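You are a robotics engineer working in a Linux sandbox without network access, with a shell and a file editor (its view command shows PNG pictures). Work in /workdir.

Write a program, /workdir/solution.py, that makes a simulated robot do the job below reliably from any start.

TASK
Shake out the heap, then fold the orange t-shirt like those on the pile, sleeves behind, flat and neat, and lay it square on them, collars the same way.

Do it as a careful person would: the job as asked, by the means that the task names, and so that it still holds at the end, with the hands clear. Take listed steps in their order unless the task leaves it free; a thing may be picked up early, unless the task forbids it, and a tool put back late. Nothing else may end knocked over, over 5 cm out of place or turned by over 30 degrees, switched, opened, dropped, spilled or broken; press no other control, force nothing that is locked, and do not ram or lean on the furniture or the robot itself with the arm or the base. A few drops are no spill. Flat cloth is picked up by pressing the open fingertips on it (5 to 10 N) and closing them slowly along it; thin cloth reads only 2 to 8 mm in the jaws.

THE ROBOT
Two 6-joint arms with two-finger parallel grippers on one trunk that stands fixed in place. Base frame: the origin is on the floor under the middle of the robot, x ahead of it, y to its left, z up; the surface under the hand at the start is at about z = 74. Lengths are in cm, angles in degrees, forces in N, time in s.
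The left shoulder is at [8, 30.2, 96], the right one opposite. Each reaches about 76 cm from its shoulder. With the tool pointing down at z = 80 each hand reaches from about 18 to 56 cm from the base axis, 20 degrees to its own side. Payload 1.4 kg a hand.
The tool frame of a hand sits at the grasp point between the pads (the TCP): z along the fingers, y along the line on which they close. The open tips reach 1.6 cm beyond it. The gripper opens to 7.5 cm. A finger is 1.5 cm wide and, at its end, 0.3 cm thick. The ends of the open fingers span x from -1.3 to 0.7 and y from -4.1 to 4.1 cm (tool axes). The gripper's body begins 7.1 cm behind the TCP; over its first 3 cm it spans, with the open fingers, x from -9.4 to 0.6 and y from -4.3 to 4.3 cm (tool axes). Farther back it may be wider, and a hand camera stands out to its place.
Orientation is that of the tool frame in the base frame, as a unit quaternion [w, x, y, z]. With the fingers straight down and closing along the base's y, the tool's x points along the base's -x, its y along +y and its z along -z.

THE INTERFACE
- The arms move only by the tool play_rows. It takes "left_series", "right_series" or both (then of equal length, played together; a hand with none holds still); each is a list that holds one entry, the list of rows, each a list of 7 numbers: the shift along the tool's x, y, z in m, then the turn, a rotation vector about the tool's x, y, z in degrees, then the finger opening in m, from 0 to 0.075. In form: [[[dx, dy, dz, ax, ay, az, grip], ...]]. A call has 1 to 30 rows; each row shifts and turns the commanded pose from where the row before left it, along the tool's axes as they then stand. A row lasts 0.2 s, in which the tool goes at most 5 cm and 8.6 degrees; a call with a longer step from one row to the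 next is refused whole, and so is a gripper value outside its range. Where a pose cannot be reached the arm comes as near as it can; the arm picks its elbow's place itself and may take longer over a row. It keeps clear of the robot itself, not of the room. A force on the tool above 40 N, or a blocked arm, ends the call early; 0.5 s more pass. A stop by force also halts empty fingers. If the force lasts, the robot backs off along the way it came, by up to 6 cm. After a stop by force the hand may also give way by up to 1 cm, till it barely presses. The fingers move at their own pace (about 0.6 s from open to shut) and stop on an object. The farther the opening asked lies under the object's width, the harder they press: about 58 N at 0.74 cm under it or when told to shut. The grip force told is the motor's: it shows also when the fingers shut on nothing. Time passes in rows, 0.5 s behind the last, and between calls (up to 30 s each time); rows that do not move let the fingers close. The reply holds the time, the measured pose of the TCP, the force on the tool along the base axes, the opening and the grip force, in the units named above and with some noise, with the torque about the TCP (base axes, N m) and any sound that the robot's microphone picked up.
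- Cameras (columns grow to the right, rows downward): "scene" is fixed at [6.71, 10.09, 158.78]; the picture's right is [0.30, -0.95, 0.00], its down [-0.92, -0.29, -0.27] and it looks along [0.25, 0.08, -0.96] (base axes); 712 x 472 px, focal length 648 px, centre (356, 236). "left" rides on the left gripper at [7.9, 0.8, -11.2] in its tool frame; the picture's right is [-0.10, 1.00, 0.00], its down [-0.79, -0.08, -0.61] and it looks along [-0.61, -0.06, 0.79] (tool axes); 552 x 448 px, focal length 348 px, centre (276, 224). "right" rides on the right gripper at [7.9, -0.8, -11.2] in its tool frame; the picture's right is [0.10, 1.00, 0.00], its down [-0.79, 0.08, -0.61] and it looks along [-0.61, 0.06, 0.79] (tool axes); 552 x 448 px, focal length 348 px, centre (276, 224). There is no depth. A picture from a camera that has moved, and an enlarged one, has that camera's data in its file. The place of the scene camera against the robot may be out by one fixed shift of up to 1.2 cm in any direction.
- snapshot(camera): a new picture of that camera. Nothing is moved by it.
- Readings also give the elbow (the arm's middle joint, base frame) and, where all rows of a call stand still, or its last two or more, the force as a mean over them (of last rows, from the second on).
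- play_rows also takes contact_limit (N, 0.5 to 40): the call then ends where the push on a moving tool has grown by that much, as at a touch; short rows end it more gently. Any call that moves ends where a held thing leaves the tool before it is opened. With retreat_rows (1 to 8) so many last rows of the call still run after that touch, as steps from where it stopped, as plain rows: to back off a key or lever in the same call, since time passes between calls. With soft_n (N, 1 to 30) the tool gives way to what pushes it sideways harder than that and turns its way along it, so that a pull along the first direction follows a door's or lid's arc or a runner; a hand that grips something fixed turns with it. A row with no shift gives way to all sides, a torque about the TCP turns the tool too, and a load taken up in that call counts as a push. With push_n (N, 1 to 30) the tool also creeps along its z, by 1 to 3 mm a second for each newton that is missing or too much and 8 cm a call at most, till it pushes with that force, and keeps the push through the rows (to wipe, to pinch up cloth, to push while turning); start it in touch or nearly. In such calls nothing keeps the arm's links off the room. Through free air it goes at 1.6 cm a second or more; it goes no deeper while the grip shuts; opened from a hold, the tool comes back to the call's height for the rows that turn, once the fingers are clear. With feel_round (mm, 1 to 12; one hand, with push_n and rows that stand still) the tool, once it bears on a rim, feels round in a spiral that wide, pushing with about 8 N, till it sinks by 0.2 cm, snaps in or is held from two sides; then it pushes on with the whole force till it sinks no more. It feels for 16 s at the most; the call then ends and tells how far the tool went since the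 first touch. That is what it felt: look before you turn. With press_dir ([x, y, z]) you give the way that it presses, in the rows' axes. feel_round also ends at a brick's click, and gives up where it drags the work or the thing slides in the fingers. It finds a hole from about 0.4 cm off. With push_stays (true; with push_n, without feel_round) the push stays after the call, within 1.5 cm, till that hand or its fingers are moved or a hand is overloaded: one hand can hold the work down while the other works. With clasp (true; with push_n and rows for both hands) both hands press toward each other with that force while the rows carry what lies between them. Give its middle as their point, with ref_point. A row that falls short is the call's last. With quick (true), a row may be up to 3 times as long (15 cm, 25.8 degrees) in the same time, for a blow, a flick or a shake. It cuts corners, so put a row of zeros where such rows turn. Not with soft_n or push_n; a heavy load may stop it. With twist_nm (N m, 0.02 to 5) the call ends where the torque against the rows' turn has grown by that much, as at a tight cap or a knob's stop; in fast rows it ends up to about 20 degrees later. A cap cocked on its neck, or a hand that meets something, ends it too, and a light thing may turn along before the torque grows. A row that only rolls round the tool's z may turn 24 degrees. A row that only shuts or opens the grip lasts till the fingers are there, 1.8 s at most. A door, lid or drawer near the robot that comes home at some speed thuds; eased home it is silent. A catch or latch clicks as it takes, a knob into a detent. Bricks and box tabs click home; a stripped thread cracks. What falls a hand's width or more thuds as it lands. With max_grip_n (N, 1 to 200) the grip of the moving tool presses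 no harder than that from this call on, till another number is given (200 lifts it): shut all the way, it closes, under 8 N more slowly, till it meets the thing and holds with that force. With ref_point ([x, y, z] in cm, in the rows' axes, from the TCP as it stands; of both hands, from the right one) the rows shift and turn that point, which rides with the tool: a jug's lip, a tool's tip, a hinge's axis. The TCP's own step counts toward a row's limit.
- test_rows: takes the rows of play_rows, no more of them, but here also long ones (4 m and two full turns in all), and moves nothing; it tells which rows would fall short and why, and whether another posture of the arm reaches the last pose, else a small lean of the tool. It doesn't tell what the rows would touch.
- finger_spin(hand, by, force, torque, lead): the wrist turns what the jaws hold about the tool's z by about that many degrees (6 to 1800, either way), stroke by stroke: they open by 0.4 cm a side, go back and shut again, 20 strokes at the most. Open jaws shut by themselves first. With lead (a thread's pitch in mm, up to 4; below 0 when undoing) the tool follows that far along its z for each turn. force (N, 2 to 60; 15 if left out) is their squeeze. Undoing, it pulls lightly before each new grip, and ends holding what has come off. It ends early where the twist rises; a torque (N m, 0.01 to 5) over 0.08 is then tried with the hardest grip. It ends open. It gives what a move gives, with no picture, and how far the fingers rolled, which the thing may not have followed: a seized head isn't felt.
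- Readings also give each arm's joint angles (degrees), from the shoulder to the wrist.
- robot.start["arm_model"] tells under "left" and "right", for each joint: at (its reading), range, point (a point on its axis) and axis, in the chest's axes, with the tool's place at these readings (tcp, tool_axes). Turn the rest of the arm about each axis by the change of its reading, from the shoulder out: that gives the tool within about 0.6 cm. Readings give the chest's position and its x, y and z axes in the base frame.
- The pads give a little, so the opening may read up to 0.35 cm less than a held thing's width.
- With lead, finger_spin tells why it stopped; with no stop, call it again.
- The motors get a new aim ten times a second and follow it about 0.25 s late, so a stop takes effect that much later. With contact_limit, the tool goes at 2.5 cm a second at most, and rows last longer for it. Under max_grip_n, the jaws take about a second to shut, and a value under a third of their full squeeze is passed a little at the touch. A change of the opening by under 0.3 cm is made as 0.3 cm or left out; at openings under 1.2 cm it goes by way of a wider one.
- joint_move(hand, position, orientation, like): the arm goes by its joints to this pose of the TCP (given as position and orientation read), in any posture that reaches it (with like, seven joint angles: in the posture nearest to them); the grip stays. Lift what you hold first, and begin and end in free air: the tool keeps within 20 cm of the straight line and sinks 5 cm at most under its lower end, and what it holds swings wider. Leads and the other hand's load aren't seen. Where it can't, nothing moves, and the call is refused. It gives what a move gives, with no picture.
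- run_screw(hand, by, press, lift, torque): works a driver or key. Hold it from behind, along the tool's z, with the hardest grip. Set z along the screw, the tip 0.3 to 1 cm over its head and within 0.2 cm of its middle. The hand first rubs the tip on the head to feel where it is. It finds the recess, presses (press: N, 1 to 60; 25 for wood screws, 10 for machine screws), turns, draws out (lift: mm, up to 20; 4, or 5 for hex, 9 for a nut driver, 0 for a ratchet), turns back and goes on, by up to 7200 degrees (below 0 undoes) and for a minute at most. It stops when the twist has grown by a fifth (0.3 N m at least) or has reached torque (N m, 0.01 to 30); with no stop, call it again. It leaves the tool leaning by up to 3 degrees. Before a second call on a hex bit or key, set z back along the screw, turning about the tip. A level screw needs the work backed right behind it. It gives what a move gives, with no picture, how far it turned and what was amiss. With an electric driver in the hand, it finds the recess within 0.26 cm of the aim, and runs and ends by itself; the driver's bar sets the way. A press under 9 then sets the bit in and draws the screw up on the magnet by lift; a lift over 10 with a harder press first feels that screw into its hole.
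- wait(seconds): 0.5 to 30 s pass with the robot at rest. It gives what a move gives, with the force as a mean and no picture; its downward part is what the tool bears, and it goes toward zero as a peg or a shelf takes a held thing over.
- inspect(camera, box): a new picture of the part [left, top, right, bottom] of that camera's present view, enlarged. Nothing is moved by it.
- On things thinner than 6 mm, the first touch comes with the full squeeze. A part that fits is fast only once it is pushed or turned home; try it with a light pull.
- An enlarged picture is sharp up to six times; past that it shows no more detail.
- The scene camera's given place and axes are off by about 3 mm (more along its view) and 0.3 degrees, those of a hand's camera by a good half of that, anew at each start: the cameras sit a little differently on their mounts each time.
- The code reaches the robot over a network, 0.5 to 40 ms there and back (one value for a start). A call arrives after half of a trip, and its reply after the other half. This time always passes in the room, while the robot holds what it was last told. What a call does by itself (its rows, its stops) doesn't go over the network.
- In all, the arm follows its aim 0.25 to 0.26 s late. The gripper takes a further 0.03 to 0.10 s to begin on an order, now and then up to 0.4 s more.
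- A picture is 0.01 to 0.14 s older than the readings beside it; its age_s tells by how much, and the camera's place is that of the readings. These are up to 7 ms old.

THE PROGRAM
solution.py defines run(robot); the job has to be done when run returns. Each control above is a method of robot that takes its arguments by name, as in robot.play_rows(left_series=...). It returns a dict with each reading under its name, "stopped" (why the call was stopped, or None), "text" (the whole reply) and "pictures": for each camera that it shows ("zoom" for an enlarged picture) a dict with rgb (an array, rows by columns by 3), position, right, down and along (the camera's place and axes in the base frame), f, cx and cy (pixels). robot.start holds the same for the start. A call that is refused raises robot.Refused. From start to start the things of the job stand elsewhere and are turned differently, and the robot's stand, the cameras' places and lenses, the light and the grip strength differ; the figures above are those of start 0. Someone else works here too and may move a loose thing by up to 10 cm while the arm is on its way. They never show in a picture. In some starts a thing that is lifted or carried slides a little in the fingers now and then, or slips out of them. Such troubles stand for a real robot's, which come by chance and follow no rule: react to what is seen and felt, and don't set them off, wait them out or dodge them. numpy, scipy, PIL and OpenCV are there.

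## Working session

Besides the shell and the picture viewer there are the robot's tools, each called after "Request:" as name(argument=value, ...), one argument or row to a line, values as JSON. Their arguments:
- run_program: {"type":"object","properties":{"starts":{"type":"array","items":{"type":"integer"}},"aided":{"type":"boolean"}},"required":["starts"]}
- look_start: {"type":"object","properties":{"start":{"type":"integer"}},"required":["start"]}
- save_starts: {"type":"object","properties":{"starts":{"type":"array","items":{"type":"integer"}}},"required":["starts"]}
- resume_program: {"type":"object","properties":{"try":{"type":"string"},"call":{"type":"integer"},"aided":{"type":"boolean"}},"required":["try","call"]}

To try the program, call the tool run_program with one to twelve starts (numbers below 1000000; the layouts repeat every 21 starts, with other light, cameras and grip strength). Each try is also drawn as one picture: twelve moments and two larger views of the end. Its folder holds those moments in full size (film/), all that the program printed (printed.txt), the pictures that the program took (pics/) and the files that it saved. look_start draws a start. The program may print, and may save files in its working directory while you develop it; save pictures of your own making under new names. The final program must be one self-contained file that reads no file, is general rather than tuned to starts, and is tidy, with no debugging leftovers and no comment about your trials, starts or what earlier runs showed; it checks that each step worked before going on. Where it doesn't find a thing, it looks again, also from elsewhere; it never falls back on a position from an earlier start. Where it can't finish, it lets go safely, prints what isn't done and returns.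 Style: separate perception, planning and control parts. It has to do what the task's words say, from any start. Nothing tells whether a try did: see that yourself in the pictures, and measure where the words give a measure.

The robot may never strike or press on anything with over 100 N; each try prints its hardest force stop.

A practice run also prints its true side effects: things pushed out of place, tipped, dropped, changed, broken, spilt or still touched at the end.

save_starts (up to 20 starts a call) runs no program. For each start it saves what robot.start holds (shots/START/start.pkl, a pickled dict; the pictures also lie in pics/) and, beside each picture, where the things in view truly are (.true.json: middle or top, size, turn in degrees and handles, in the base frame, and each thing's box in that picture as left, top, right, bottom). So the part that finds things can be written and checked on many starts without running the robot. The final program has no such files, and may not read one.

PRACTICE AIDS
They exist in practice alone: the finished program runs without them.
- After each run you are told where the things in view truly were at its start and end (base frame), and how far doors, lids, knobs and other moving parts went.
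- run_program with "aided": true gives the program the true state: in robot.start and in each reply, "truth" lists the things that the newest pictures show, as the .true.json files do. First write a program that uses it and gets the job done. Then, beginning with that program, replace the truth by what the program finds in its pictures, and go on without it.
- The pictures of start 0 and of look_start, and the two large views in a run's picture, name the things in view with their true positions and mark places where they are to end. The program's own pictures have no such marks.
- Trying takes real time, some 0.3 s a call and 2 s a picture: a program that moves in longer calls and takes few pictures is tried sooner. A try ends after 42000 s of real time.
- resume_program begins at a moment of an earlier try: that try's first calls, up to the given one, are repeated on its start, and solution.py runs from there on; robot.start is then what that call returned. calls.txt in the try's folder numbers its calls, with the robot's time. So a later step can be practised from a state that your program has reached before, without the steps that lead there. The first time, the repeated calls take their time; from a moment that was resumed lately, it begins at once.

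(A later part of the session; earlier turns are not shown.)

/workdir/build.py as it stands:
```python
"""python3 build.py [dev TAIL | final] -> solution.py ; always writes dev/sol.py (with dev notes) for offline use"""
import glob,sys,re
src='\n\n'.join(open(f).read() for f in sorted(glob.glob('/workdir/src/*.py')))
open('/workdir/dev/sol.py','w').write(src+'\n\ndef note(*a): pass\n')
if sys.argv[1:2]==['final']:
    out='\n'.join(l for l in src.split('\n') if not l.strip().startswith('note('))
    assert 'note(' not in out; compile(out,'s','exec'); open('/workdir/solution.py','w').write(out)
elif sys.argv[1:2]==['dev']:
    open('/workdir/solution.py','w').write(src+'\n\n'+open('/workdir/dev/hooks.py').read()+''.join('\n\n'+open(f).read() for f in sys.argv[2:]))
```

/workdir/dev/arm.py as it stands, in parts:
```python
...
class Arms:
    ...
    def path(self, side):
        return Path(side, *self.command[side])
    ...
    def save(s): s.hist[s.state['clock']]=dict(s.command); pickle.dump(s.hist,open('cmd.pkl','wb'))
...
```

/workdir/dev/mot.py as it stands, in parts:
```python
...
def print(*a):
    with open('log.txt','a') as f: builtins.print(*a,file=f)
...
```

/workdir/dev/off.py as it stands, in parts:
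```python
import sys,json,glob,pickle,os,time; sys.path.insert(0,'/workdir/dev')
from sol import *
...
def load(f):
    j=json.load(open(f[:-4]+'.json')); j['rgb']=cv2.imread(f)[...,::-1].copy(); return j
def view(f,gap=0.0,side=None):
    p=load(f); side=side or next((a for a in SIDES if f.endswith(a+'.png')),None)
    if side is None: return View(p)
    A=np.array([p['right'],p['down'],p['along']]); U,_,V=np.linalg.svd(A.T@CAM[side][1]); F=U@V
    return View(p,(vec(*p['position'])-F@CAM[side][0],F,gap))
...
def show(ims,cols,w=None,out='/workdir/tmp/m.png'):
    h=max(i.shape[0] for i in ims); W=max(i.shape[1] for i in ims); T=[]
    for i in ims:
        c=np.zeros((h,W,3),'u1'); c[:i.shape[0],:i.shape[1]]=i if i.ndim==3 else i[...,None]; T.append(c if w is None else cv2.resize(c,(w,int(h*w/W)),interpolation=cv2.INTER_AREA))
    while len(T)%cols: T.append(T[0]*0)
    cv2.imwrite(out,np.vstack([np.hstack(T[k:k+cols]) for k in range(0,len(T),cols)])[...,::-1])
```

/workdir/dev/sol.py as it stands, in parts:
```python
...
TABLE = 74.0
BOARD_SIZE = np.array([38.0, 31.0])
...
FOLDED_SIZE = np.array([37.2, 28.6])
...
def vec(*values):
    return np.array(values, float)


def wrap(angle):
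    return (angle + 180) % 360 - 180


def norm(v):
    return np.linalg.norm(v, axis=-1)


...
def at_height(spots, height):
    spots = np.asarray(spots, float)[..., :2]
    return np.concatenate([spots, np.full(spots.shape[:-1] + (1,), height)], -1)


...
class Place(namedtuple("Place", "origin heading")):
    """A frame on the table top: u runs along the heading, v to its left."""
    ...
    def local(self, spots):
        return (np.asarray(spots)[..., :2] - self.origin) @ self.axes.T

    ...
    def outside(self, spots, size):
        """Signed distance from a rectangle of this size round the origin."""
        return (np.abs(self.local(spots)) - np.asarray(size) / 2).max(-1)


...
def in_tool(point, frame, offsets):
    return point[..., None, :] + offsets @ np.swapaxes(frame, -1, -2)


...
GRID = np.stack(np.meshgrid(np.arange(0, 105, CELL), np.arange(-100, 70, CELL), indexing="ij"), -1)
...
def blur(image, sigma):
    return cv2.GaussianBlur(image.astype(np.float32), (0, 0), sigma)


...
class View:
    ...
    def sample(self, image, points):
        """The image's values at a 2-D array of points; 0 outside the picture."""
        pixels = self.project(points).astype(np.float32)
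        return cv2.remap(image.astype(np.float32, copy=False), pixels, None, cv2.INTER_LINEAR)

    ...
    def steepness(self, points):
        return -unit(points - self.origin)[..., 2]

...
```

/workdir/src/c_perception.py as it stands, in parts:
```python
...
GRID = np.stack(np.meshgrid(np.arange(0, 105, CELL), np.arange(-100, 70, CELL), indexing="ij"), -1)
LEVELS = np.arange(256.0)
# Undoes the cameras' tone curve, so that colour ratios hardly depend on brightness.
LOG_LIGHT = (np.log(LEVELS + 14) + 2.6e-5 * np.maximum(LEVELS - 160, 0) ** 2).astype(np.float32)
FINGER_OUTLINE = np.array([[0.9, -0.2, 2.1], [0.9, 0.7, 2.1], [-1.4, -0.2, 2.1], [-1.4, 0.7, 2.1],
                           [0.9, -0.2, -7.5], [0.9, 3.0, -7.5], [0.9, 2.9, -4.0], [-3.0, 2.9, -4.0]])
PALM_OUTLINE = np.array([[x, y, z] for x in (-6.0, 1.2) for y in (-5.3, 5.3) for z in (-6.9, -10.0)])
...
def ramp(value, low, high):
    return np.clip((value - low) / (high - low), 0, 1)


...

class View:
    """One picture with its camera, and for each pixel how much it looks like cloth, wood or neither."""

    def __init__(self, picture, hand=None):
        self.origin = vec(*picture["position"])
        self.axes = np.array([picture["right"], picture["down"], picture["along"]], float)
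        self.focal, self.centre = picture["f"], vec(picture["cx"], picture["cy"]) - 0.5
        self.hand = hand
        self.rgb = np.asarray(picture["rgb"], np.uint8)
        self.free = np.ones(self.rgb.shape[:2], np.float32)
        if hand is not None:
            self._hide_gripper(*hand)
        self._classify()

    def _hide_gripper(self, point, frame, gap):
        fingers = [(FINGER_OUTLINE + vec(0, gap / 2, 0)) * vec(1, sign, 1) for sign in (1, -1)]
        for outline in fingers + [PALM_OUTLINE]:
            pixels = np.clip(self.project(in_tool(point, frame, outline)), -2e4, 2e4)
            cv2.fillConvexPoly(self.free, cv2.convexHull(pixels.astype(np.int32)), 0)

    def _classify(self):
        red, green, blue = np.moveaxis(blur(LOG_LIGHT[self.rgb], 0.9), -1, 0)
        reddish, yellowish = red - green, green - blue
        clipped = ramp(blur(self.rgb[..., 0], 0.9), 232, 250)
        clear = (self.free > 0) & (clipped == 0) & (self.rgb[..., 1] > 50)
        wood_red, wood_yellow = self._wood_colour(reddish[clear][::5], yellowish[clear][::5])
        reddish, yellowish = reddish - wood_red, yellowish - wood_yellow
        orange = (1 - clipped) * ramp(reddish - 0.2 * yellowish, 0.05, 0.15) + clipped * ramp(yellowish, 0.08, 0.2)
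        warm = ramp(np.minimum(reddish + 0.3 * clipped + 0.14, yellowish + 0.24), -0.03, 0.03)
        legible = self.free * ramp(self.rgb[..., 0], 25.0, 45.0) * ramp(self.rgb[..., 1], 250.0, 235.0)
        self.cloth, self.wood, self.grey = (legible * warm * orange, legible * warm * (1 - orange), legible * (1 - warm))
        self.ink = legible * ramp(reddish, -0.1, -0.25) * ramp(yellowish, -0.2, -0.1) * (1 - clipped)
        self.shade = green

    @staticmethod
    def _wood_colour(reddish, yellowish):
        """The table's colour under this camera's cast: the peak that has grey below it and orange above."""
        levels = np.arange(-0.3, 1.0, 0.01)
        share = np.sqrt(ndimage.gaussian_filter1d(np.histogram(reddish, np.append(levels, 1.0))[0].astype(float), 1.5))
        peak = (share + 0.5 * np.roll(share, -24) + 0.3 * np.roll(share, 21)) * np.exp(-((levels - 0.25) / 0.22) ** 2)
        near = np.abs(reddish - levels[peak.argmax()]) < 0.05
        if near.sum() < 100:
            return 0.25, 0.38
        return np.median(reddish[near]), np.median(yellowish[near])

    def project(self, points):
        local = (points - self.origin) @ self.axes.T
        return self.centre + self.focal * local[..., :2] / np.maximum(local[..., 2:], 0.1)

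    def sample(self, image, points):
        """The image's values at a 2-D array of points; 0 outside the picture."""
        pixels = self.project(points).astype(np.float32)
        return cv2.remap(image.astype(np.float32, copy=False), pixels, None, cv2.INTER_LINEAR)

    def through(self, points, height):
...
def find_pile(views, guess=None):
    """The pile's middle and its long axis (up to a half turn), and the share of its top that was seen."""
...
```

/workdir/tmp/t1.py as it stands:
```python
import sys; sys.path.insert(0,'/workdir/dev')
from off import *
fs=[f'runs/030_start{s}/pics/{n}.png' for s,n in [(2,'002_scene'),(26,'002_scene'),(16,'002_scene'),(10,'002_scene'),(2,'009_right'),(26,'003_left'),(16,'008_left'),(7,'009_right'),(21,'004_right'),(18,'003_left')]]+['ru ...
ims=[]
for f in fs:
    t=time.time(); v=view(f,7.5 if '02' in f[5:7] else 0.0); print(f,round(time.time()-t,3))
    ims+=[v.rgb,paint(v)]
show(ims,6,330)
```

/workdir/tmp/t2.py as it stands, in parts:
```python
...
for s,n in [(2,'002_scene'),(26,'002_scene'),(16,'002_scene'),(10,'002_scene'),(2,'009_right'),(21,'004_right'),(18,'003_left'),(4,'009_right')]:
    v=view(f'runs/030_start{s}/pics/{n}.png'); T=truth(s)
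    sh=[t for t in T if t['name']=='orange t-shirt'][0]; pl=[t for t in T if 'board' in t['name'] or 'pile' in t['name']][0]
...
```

View /workdir/tmp/m.png

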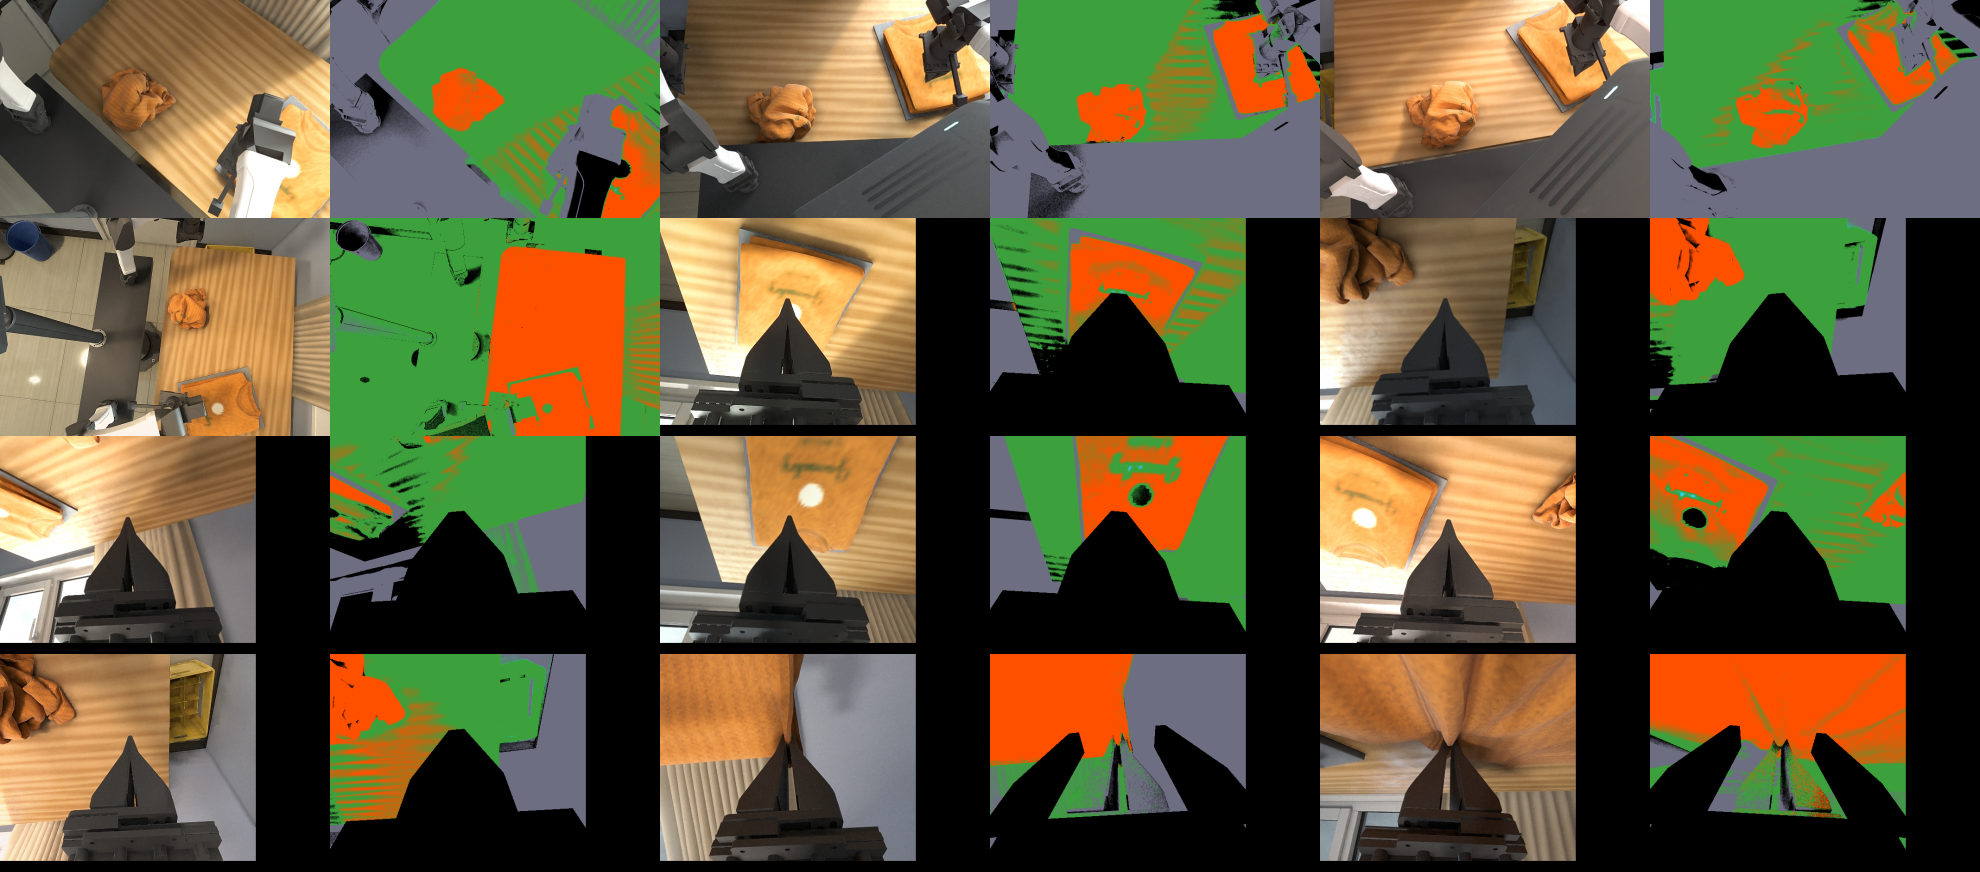

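```bash
cd /workdir && cat >> dev/off.py <<'E'
def truth(s):
    "things by name for a layout"
    out={}
    for k in (s,s%21,s%21+21):
        for f in sorted(glob.glob(f'/workdir/shots/{k}/pics/*.true.json')):
            for t in json.load(open(f))['things']:
                n=t['name']+(' low' if t['name'].startswith('folded') and t['centre'][2]<77 else ''); out.setdefault(n,t)
    return out
def true_pile(s):
    T=truth(s); t=T.get('folded orange t-shirt') or T.get('shirt board')
    return None if t is None else Place(vec(*t['centre'][:2]),t['yaw']+90)
E
sed -i "/^def truth/,+2d; s/sh=\[t for.*/sh=T['orange t-shirt']/; s/P=Place(vec(\*pl.*+90); /P=true_pile(s); /" tmp/t2.py && rm -f tmp/m.png && python3 tmp/t2.py
```

```text
Traceback (most recent call last):
  File "/workdir/tmp/t2.py", line 8, in <module>
    tab=(G[...,0]>28)&(G[...,0]<75)&(G[...,1]>-55)&(G[...,1]<48)&(P.outside(G,BOARD_SIZE)>7)&(norm(G-vec(*sh['centre'][:2]))>22)
                                                                  ^^^^^^^^^
AttributeError: 'NoneType' object has no attribute 'outside'
```

View /workdir/tmp/m.png

```text
The path /workdir/tmp/m.png does not exist. Please provide a valid path.
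```

```bash
cd /workdir && cat >> dev/off.py <<'E'
def true_pile(s):
    T=truth(s); t=T.get('folded orange t-shirt') or T.get('shirt board')
    for f in [] if t else glob.glob('/workdir/runs/030_start*/data.pkl'):
        if int(f.split('start')[1].split('/')[0])%21==s%21:
            for e in pickle.load(open(f,'rb')):
                if e[0]=='truth':
                    for x in e[2] or []:
                        if x['name'].startswith('folded') and x['centre'][2]>77: t=t or x
    return None if t is None else Place(vec(*t['centre'][:2]),t['yaw']+90)
E
python3 -c "
import sys; sys.path.insert(0,'dev')
from off import *
for s in range(21): print(s,true_pile(s))"; python3 tmp/t2.py
```

```text
0 Place(origin=array([ 47.3, -39.5]), heading=-17.0)
1 Place(origin=array([ 45.9, -33.7]), heading=11.0)
2 Place(origin=array([ 50. , -36.1]), heading=-5.0)
3 Place(origin=array([ 49.6, -30.2]), heading=17.0)
4 Place(origin=array([ 47.5, -36.3]), heading=-14.0)
5 Place(origin=array([ 46.4, -31.7]), heading=13.0)
6 None
7 Place(origin=array([ 40.9, -32.3]), heading=2.0)
8 Place(origin=array([ 42.7, -32.8]), heading=5.0)
9 Place(origin=array([ 49.4, -35.4]), heading=-19.0)
10 Place(origin=array([ 58.8, -26.4]), heading=20.0)
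11 Place(origin=array([ 43.7, -33.5]), heading=-8.0)
12 Place(origin=array([ 20.4, -62.9]), heading=-62.0)
13 Place(origin=array([ 43.3, -32. ]), heading=11.0)
14 Place(origin=array([ 42.6, -34. ]), heading=9.0)
15 Place(origin=array([ 49.1, -33.3]), heading=-9.0)
16 Place(origin=array([ 50. , -31.1]), heading=20.0)
17 None
18 Place(origin=array([ 39.6, -36.6]), heading=13.0)
19 Place(origin=array([ 46.1, -31.6]), heading=24.0)
20 None
```

View /workdir/tmp/m.png

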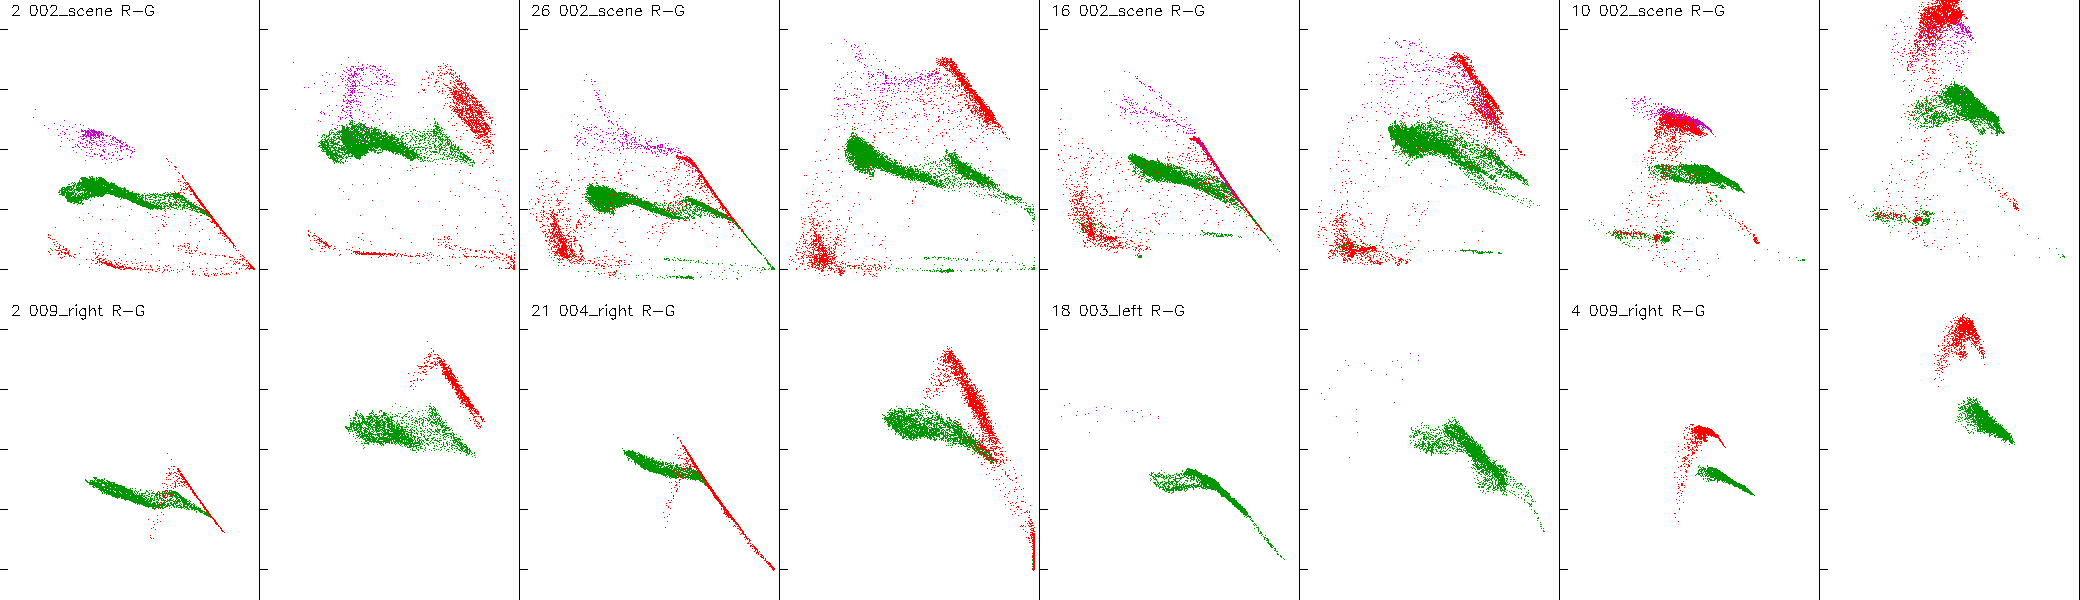

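```bash
cd /workdir && cat > tmp/t3.py <<'E'
import sys; sys.path.insert(0,'/workdir/dev')
from off import *
rng=np.random.default_rng(0)
def feats(v,p):
    im=blur(v.rgb,1.0); ok=v.sample(v.free,p)[0]>.99; c=np.stack([v.sample(im[...,k],p)[0] for k in range(3)],-1)[ok]
    L=np.log(c+14); return np.c_[L[:,0]-L[:,1],L[:,1]-L[:,2],c,v.steepness(p)[0][ok]]
groups=[(s,'scene',[f'shots/{s}/pics/000_scene.png']) for s in range(40)]
for s in (2,26,16,4,21,10,7,11,18,29,31):
    d=f'runs/030_start{s}/pics/'; groups+=[(s,'left',[d+'003_left.png',d+'008_left.png']),(s,'right',[d+'004_right.png',d+'009_right.png'])]
D=[]
for s,cam,fs in groups:
    P=true_pile(s); 
    if s%21==12: continue
    sh=truth(s)['orange t-shirt']; G=GRID[::2,::2]; ref=None
    P0=P or Place(vec(47,-38),0)
    tab=(G[...,0]>28)&(G[...,0]<78)&(G[...,1]>-55)&(G[...,1]<46)&(P0.outside(G,BOARD_SIZE)>(8 if P else 20))&(norm(G-vec(*sh['centre'][:2]))>25)
    l=P0.local(G); clo=(P0.outside(G,FOLDED_SIZE)<-3.5)&(P is not None)&(np.abs(l[...,1])>8.5); hp=norm(G-vec(*sh['centre'][:2]))<6
    for f in fs:
        v=view(f); W=feats(v,at_height(G[tab],74)[None]); W=W[W[:,5]>.6]
        if len(W)<200: continue
        if ref is None:
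            m=(W[:,2]<235)&(W[:,3]>50)&(W[:,0]>.12); r=np.median(W[m],0); ref=r[[0,1,3]]
            print(s,cam,np.round(ref*[100,100,1]),end='; ')
        for y,X,n in ((0,W,1500),(1,feats(v,at_height(G[clo],79)[None]) if clo.any() else W[:0],900),(1,feats(v,at_height(G[hp],84)[None]),300)):
            X=X[(X[:,5]>.6)&(X[:,1]>ref[1]-.25)&(X[:,2]>60)]
            if y: X=X[(X[:,0]>ref[0]+.03)|(X[:,2]>235)]
            X=X[rng.permutation(len(X))[:n]]
            D.append(np.c_[X[:,:2]-ref[:2],X[:,2:],np.tile([*ref,y,s,cam!='scene'],(len(X),1))])
D=np.concatenate(D); np.save('tmp/pix.npy',D); print(D.shape)
ims=[]
for lo,hi in ((0,70),(70,120),(120,150),(150,170),(170,185),(185,200),(200,215),(215,255)):
    I=np.full((330,260,3),255,'u1'); X=D[(D[:,3]>=lo)&(D[:,3]<hi)]; X=X[rng.permutation(len(X))[:20000]]
    I[np.clip(329-(X[:,1]+.3)*400,0,329).astype(int),np.clip((X[:,0]+.25)*400,0,259).astype(int)]=np.where(X[:,9:10]>0,[255,0,0],[0,140,0])
    I[329-120]=0; I[:,100]=0; I[:,-1]=0; cv2.putText(I,f'G {lo}-{hi}',(5,15),0,.5,(0,0,0)); ims.append(I)
show(ims,8)
E
rm -f tmp/m.png; python3 tmp/t3.py
```

```text
0 scene [29. 42. 94.]; 1 scene [ 25.  39. 126.]; 2 scene [ 26.  42. 102.]; 3 scene [ 23.  39. 147.]; 4 scene [ 27.  44. 113.]; 5 scene [ 30.  47. 150.]; 6 scene [ 31.  48. 124.]; 7 scene [ 18.  33. 155.]; 8 scene [28. 46. 97.]; 9 scene [ 22.  39. 146.]; 10 scene [ 31.  54. 147.]; 11 scene [ 20.  36. 126.]; 13 scene [ 26.  40. 113.]; 14 scene [24. 37. 94.]; 15 scene [ 28.  36. 114.]; 16 scene [ 32.  41. 121.]; 17 scene [ 28.  44. 117.]; 18 scene [ 30.  46. 111.]; 19 scene [ 30.  46. 147.]; 20 scene [27. 44. 86.]; 21 scene [31. 41. 96.]; 22 scene [ 30.  46. 120.]; 23 scene [ 25.  43. 119.]; 24 scene [ 31.  44. 111.]; 25 scene [23. 38. 74.]; 26 scene [23. 36. 95.]; 27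 scene [ 20.  39. 130.]; 28 scene [ 24.  39. 151.]; 29 scene [ 17.  34. 119.]; 30 scene [18. 38. 88.]; 31 scene [ 30.  42. 121.]; 32 scene [ 25.  41. 143.]; 34 scene [27. 44. 89.]; 35 scene [ 27.  38. 106.]; 36 scene [ 24.  41. 130.]; 37 scene [35. 45. 73.]; 38 scene [ 29.  43. 101.]; 39 scene [ 25.  39. 123.]; 2 left [ 25.  39. 123.]; 2 right [ 25.  46. 130.]; 26 left [ 16.  24. 132.]; 26 right [ 23.  37. 131.]; 16 left [ 25.  38. 152.]; 16 right [ 31.  48. 147.]; 4 left [ 26.  44. 165.]; 4 right [ 31.  52. 164.]; 21 left [ 24.  36. 150.]; 21 right [ 33.  49. 155.]; 10 left [ 30.  52. 133.]; 10 right [ 26.  49. 162.]; 7 left [ 27.  37. 167.]; 7 right [ 22.  41. 159.]; 11 left [ 21.  35. 143.]; 11 right [ 24.  41. 141.]; 18 left [ 29.  42. 157.]; 18 right [ 30.  45. 154.]; 29 left [ 28.  39. 149.]; 29 right [ 27.  40. 114.]; 31 left [ 28.  38. 109.]; 31 right [ 29.  45. 138.]; (131698, 12)
```

View /workdir/tmp/m.png

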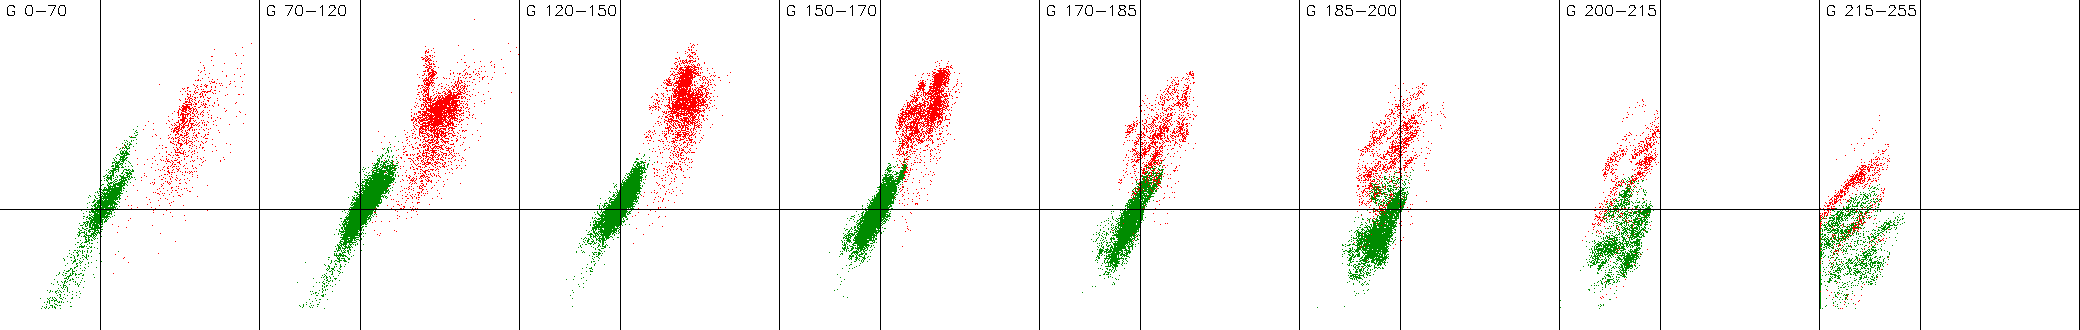

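```bash
cd /workdir && python3 - <<'E'
s=open('src/c_perception.py').read()
a=s.index('LEVELS = '); b=s.index('FINGER_OUTLINE')
s=s[:a]+s[b:]
a=s.index('class View:'); b=s.index('    def project(')
s=s[:a]+'''class View:
    """One picture with its camera, and for each pixel how much it looks like cloth, wood or neither."""

    def __init__(self, picture, hand=None, wood_colour=None):
        self.origin = vec(*picture["position"])
        self.axes = np.array([picture["right"], picture["down"], picture["along"]], float)
        self.focal, self.centre = picture["f"], vec(picture["cx"], picture["cy"]) - 0.5
        self.hand = hand
        self.rgb = blur(np.asarray(picture["rgb"]), 0.9)
        self.free = np.ones(self.rgb.shape[:2], np.float32)
        if hand is not None:
            self._hide_gripper(*hand)
        red, green, blue = np.moveaxis(np.log(self.rgb + 14), -1, 0)
        self.shade, self.tint = green, np.stack([red - green, green - blue], -1)
        self.wood_colour = self._find_wood_colour() if wood_colour is None else wood_colour
        self._classify(USUAL_WOOD if self.wood_colour is None else self.wood_colour)

    def _hide_gripper(self, point, frame, gap):
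        fingers = [(FINGER_OUTLINE + vec(0, gap / 2, 0)) * vec(1, sign, 1) for sign in (1, -1)]
        for outline in fingers + [PALM_OUTLINE]:
            pixels = np.clip(self.project(in_tool(point, frame, outline)), -2e4, 2e4)
            cv2.fillConvexPoly(self.free, cv2.convexHull(pixels.astype(np.int32)), 0)

    def _find_wood_colour(self):
        """The table's tint under this camera's cast: the least red of the warm colours in the work area."""
        points = at_height(WORK_AREA, TABLE)
        rgb, tint = self.sample(self.rgb, points), self.sample(self.tint, points)
        tint = tint[(self.sample(self.free, points) > 0.9) & (self.steepness(points) > 0.6) & (rgb[..., 0] < 235)
                    & (rgb[..., 1] > 50) & (tint[..., 0] > 0.11) & (tint[..., 1] > 0.22)]
        if len(tint) < 200:
            return None
        return np.median(tint[tint[:, 0] < np.percentile(tint[:, 0], 20) + 0.1], 0)

    def _classify(self, wood_colour):
        """Cloth is redder than wood; where the red is burnt out, it is still the yellower of the two."""
        red, green = self.rgb[..., 0], self.rgb[..., 1]
        reddish, yellowish = np.moveaxis(self.tint - wood_colour.astype(np.float32), -1, 0)
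        self.burnt = ramp(red, 225, 248)
        by_red = ramp(reddish - 0.15 * yellowish + 0.03 * ramp(green, 110, 160), 0.07, 0.14)
        by_yellow = ramp(yellowish + 0.16 * ramp(green, 160, 225), 0.11, 0.2)
        orange = by_red + self.burnt * (by_yellow - by_red)
        warm = ramp(np.minimum(reddish + 0.3 * self.burnt + 0.14, yellowish + 0.24), -0.03, 0.03)
        legible = self.free * ramp(red, 25, 45) * ramp(green, 240, 195)
        self.cloth, self.wood, self.grey = legible * warm * orange, legible * warm * (1 - orange), legible * (1 - warm)
        self.ink = legible * ramp(reddish, -0.1, -0.25) * ramp(yellowish, -0.2, -0.1) * (1 - self.burnt)

'''+s[b:]
s=s.replace('FINGER_OUTLINE = ','WORK_AREA = np.stack(np.mgrid[27:80, -55:48], -1).astype(float)\nUSUAL_WOOD = vec(0.26, 0.42)\nFINGER_OUTLINE = ',1)
open('src/c_perception.py','w').write(s)
s=open('dev/off.py').read()
s=s.replace('def view(f,gap=0.0,side=None):','def view(f,gap=0.0,side=None,wood=None):').replace('return View(p)','return View(p,None,wood)').replace('F,gap))','F,gap),wood)').replace("c=np.zeros((h,W,3),'u1'); c[","i=np.clip(i,0,255).astype('u1'); c=np.zeros((h,W,3),'u1'); c[")
open('dev/off.py','w').write(s)
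E
python3 build.py; rm -f tmp/m.png; sed -i "s/,('runs\/028.*//; s/\]+\['runs\/028.*/+[(2,'005_zoom'),(26,'006_zoom')]]/" tmp/t1.py; sed -i "s/(18,'003_left')\]+\[/(18,'003_left')]+[/" tmp/t1.py; cat tmp/t1.py | sed -n 3p; python3 tmp/t1.py >/dev/null
cat > tmp/t4.py <<'E'
import sys; sys.path.insert(0,'/workdir/dev')
from off import *
for s in (2,26,16,4,21,10,7,11,18,29,31,12):
    P=true_pile(s); d=f'runs/030_start{s}/pics/'; out=f'{s:3d}'
    V={n:view(d+n+'.png') for n in ('002_scene','010_scene','004_right','009_right')}
    for ns in (['002_scene'],['010_scene'],['004_right'],['009_right'],list(V)):
        t=time.time()
        try: p,seen=find_pile([V[n] for n in ns])
        except Exception as e: out+=' | ERR'; continue
        e=p.origin-P.origin; out+=f' | {e[0]:5.1f} {e[1]:5.1f} {wrap(2*(p.heading-P.heading))/2:5.1f} {seen:.2f}'
    print(out,round(time.time()-t,2))
E
python3 tmp/t4.py
```

```text
fs=[f'runs/030_start{s}/pics/{n}.png' for s,n in [(2,'002_scene'),(26,'002_scene'),(16,'002_scene'),(10,'002_scene'),(2,'009_right'),(26,'003_left'),(16,'008_left'),(7,'009_right'),(21,'004_right'),(18,'003_left')]+[(2,'005_zoom'),(26,'006_zoom')]]
  2 |  -0.3  -2.6  26.4 0.27 |   0.3  -0.8  -1.6 0.54 |  -7.2  -4.9  81.5 0.40 |   0.2  -0.7  -4.5 0.37 |   0.1  -0.7  -1.9 0.72 0.38
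 26 |   0.1   0.2  -1.5 0.50 |   0.1   0.1  -1.6 0.75 |  -3.2  -5.7 -87.3 0.43 |  -9.9  -2.6  -1.0 0.46 |   0.0   0.0  -1.5 0.82 0.42
 16 |  -4.9  -1.6  -1.6 0.46 |  -3.0  -1.0  -1.6 0.75 |  -0.1  -0.2  -1.1 0.32 |   0.5  -3.5 -15.3 0.30 |  -0.0  -0.1  -2.3 0.80 0.46
  4 | -26.0  55.1  23.8 0.35 | -25.7  55.9  22.2 0.35 |  -3.9  -3.4  88.4 0.43 |  -0.2  -0.7   0.2 0.41 |  -4.3  -2.5  87.2 0.62 0.4
 21 | -29.2  58.7  33.1 0.25 | -26.4  58.2  27.6 0.32 |  -7.2  -3.7  84.2 0.44 |  -1.2  -0.9  -3.6 0.51 |  -4.8  -1.9  87.0 0.62 0.35
 10 |  -1.6  -1.9  -0.7 0.64 |  -0.9  -1.7  -0.8 0.76 |  -2.9  -4.1 -88.6 0.29 |  -0.7  -0.0   0.2 0.32 |  -0.9  -1.6  -1.1 0.86 0.42
  7 |   0.5   0.5  -2.0 0.40 |   0.5   0.5  -2.0 0.42 |  -2.3  -5.7  89.2 0.57 |  -7.6  -0.2  -2.0 0.53 |   0.5   0.4  -1.9 0.81 0.34
 11 | -23.6  49.9  22.8 0.35 |  -4.9  -3.9  88.0 0.34 |   0.7   2.0   1.7 0.49 |   0.9   0.9   0.3 0.47 |  -0.2  -0.5  -1.2 0.67 0.43
 18 | -22.1  54.4  -2.1 0.32 | -22.2  54.4  -2.3 0.31 |  -5.2  -2.3  -2.9 0.31 |  -8.1  -2.4  -1.7 0.36 | -11.0  -3.4   1.0 0.39 0.31
 29 | -26.0  50.9  -9.7 0.33 | -26.2  51.1 -10.4 0.32 |  -7.8  -0.4   6.9 0.37 |  -8.7   0.1   1.1 0.36 |  -8.1  -0.3   4.2 0.49 0.26
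 31 |   0.3   0.1  -1.6 0.48 |   0.3   0.3  -1.9 0.71 |  -2.2  -3.6 -88.1 0.28 |  -0.4   0.6   0.4 0.30 |   0.2   0.2  -1.7 0.73 0.43
 12 |  -1.7   3.3  -1.3 0.37 |  -1.8   3.0   0.7 0.27 |  30.4  46.3  62.5 0.21 |  16.5  54.5  19.1 0.35 |  -2.0   3.1  -0.4 0.51 0.36
```

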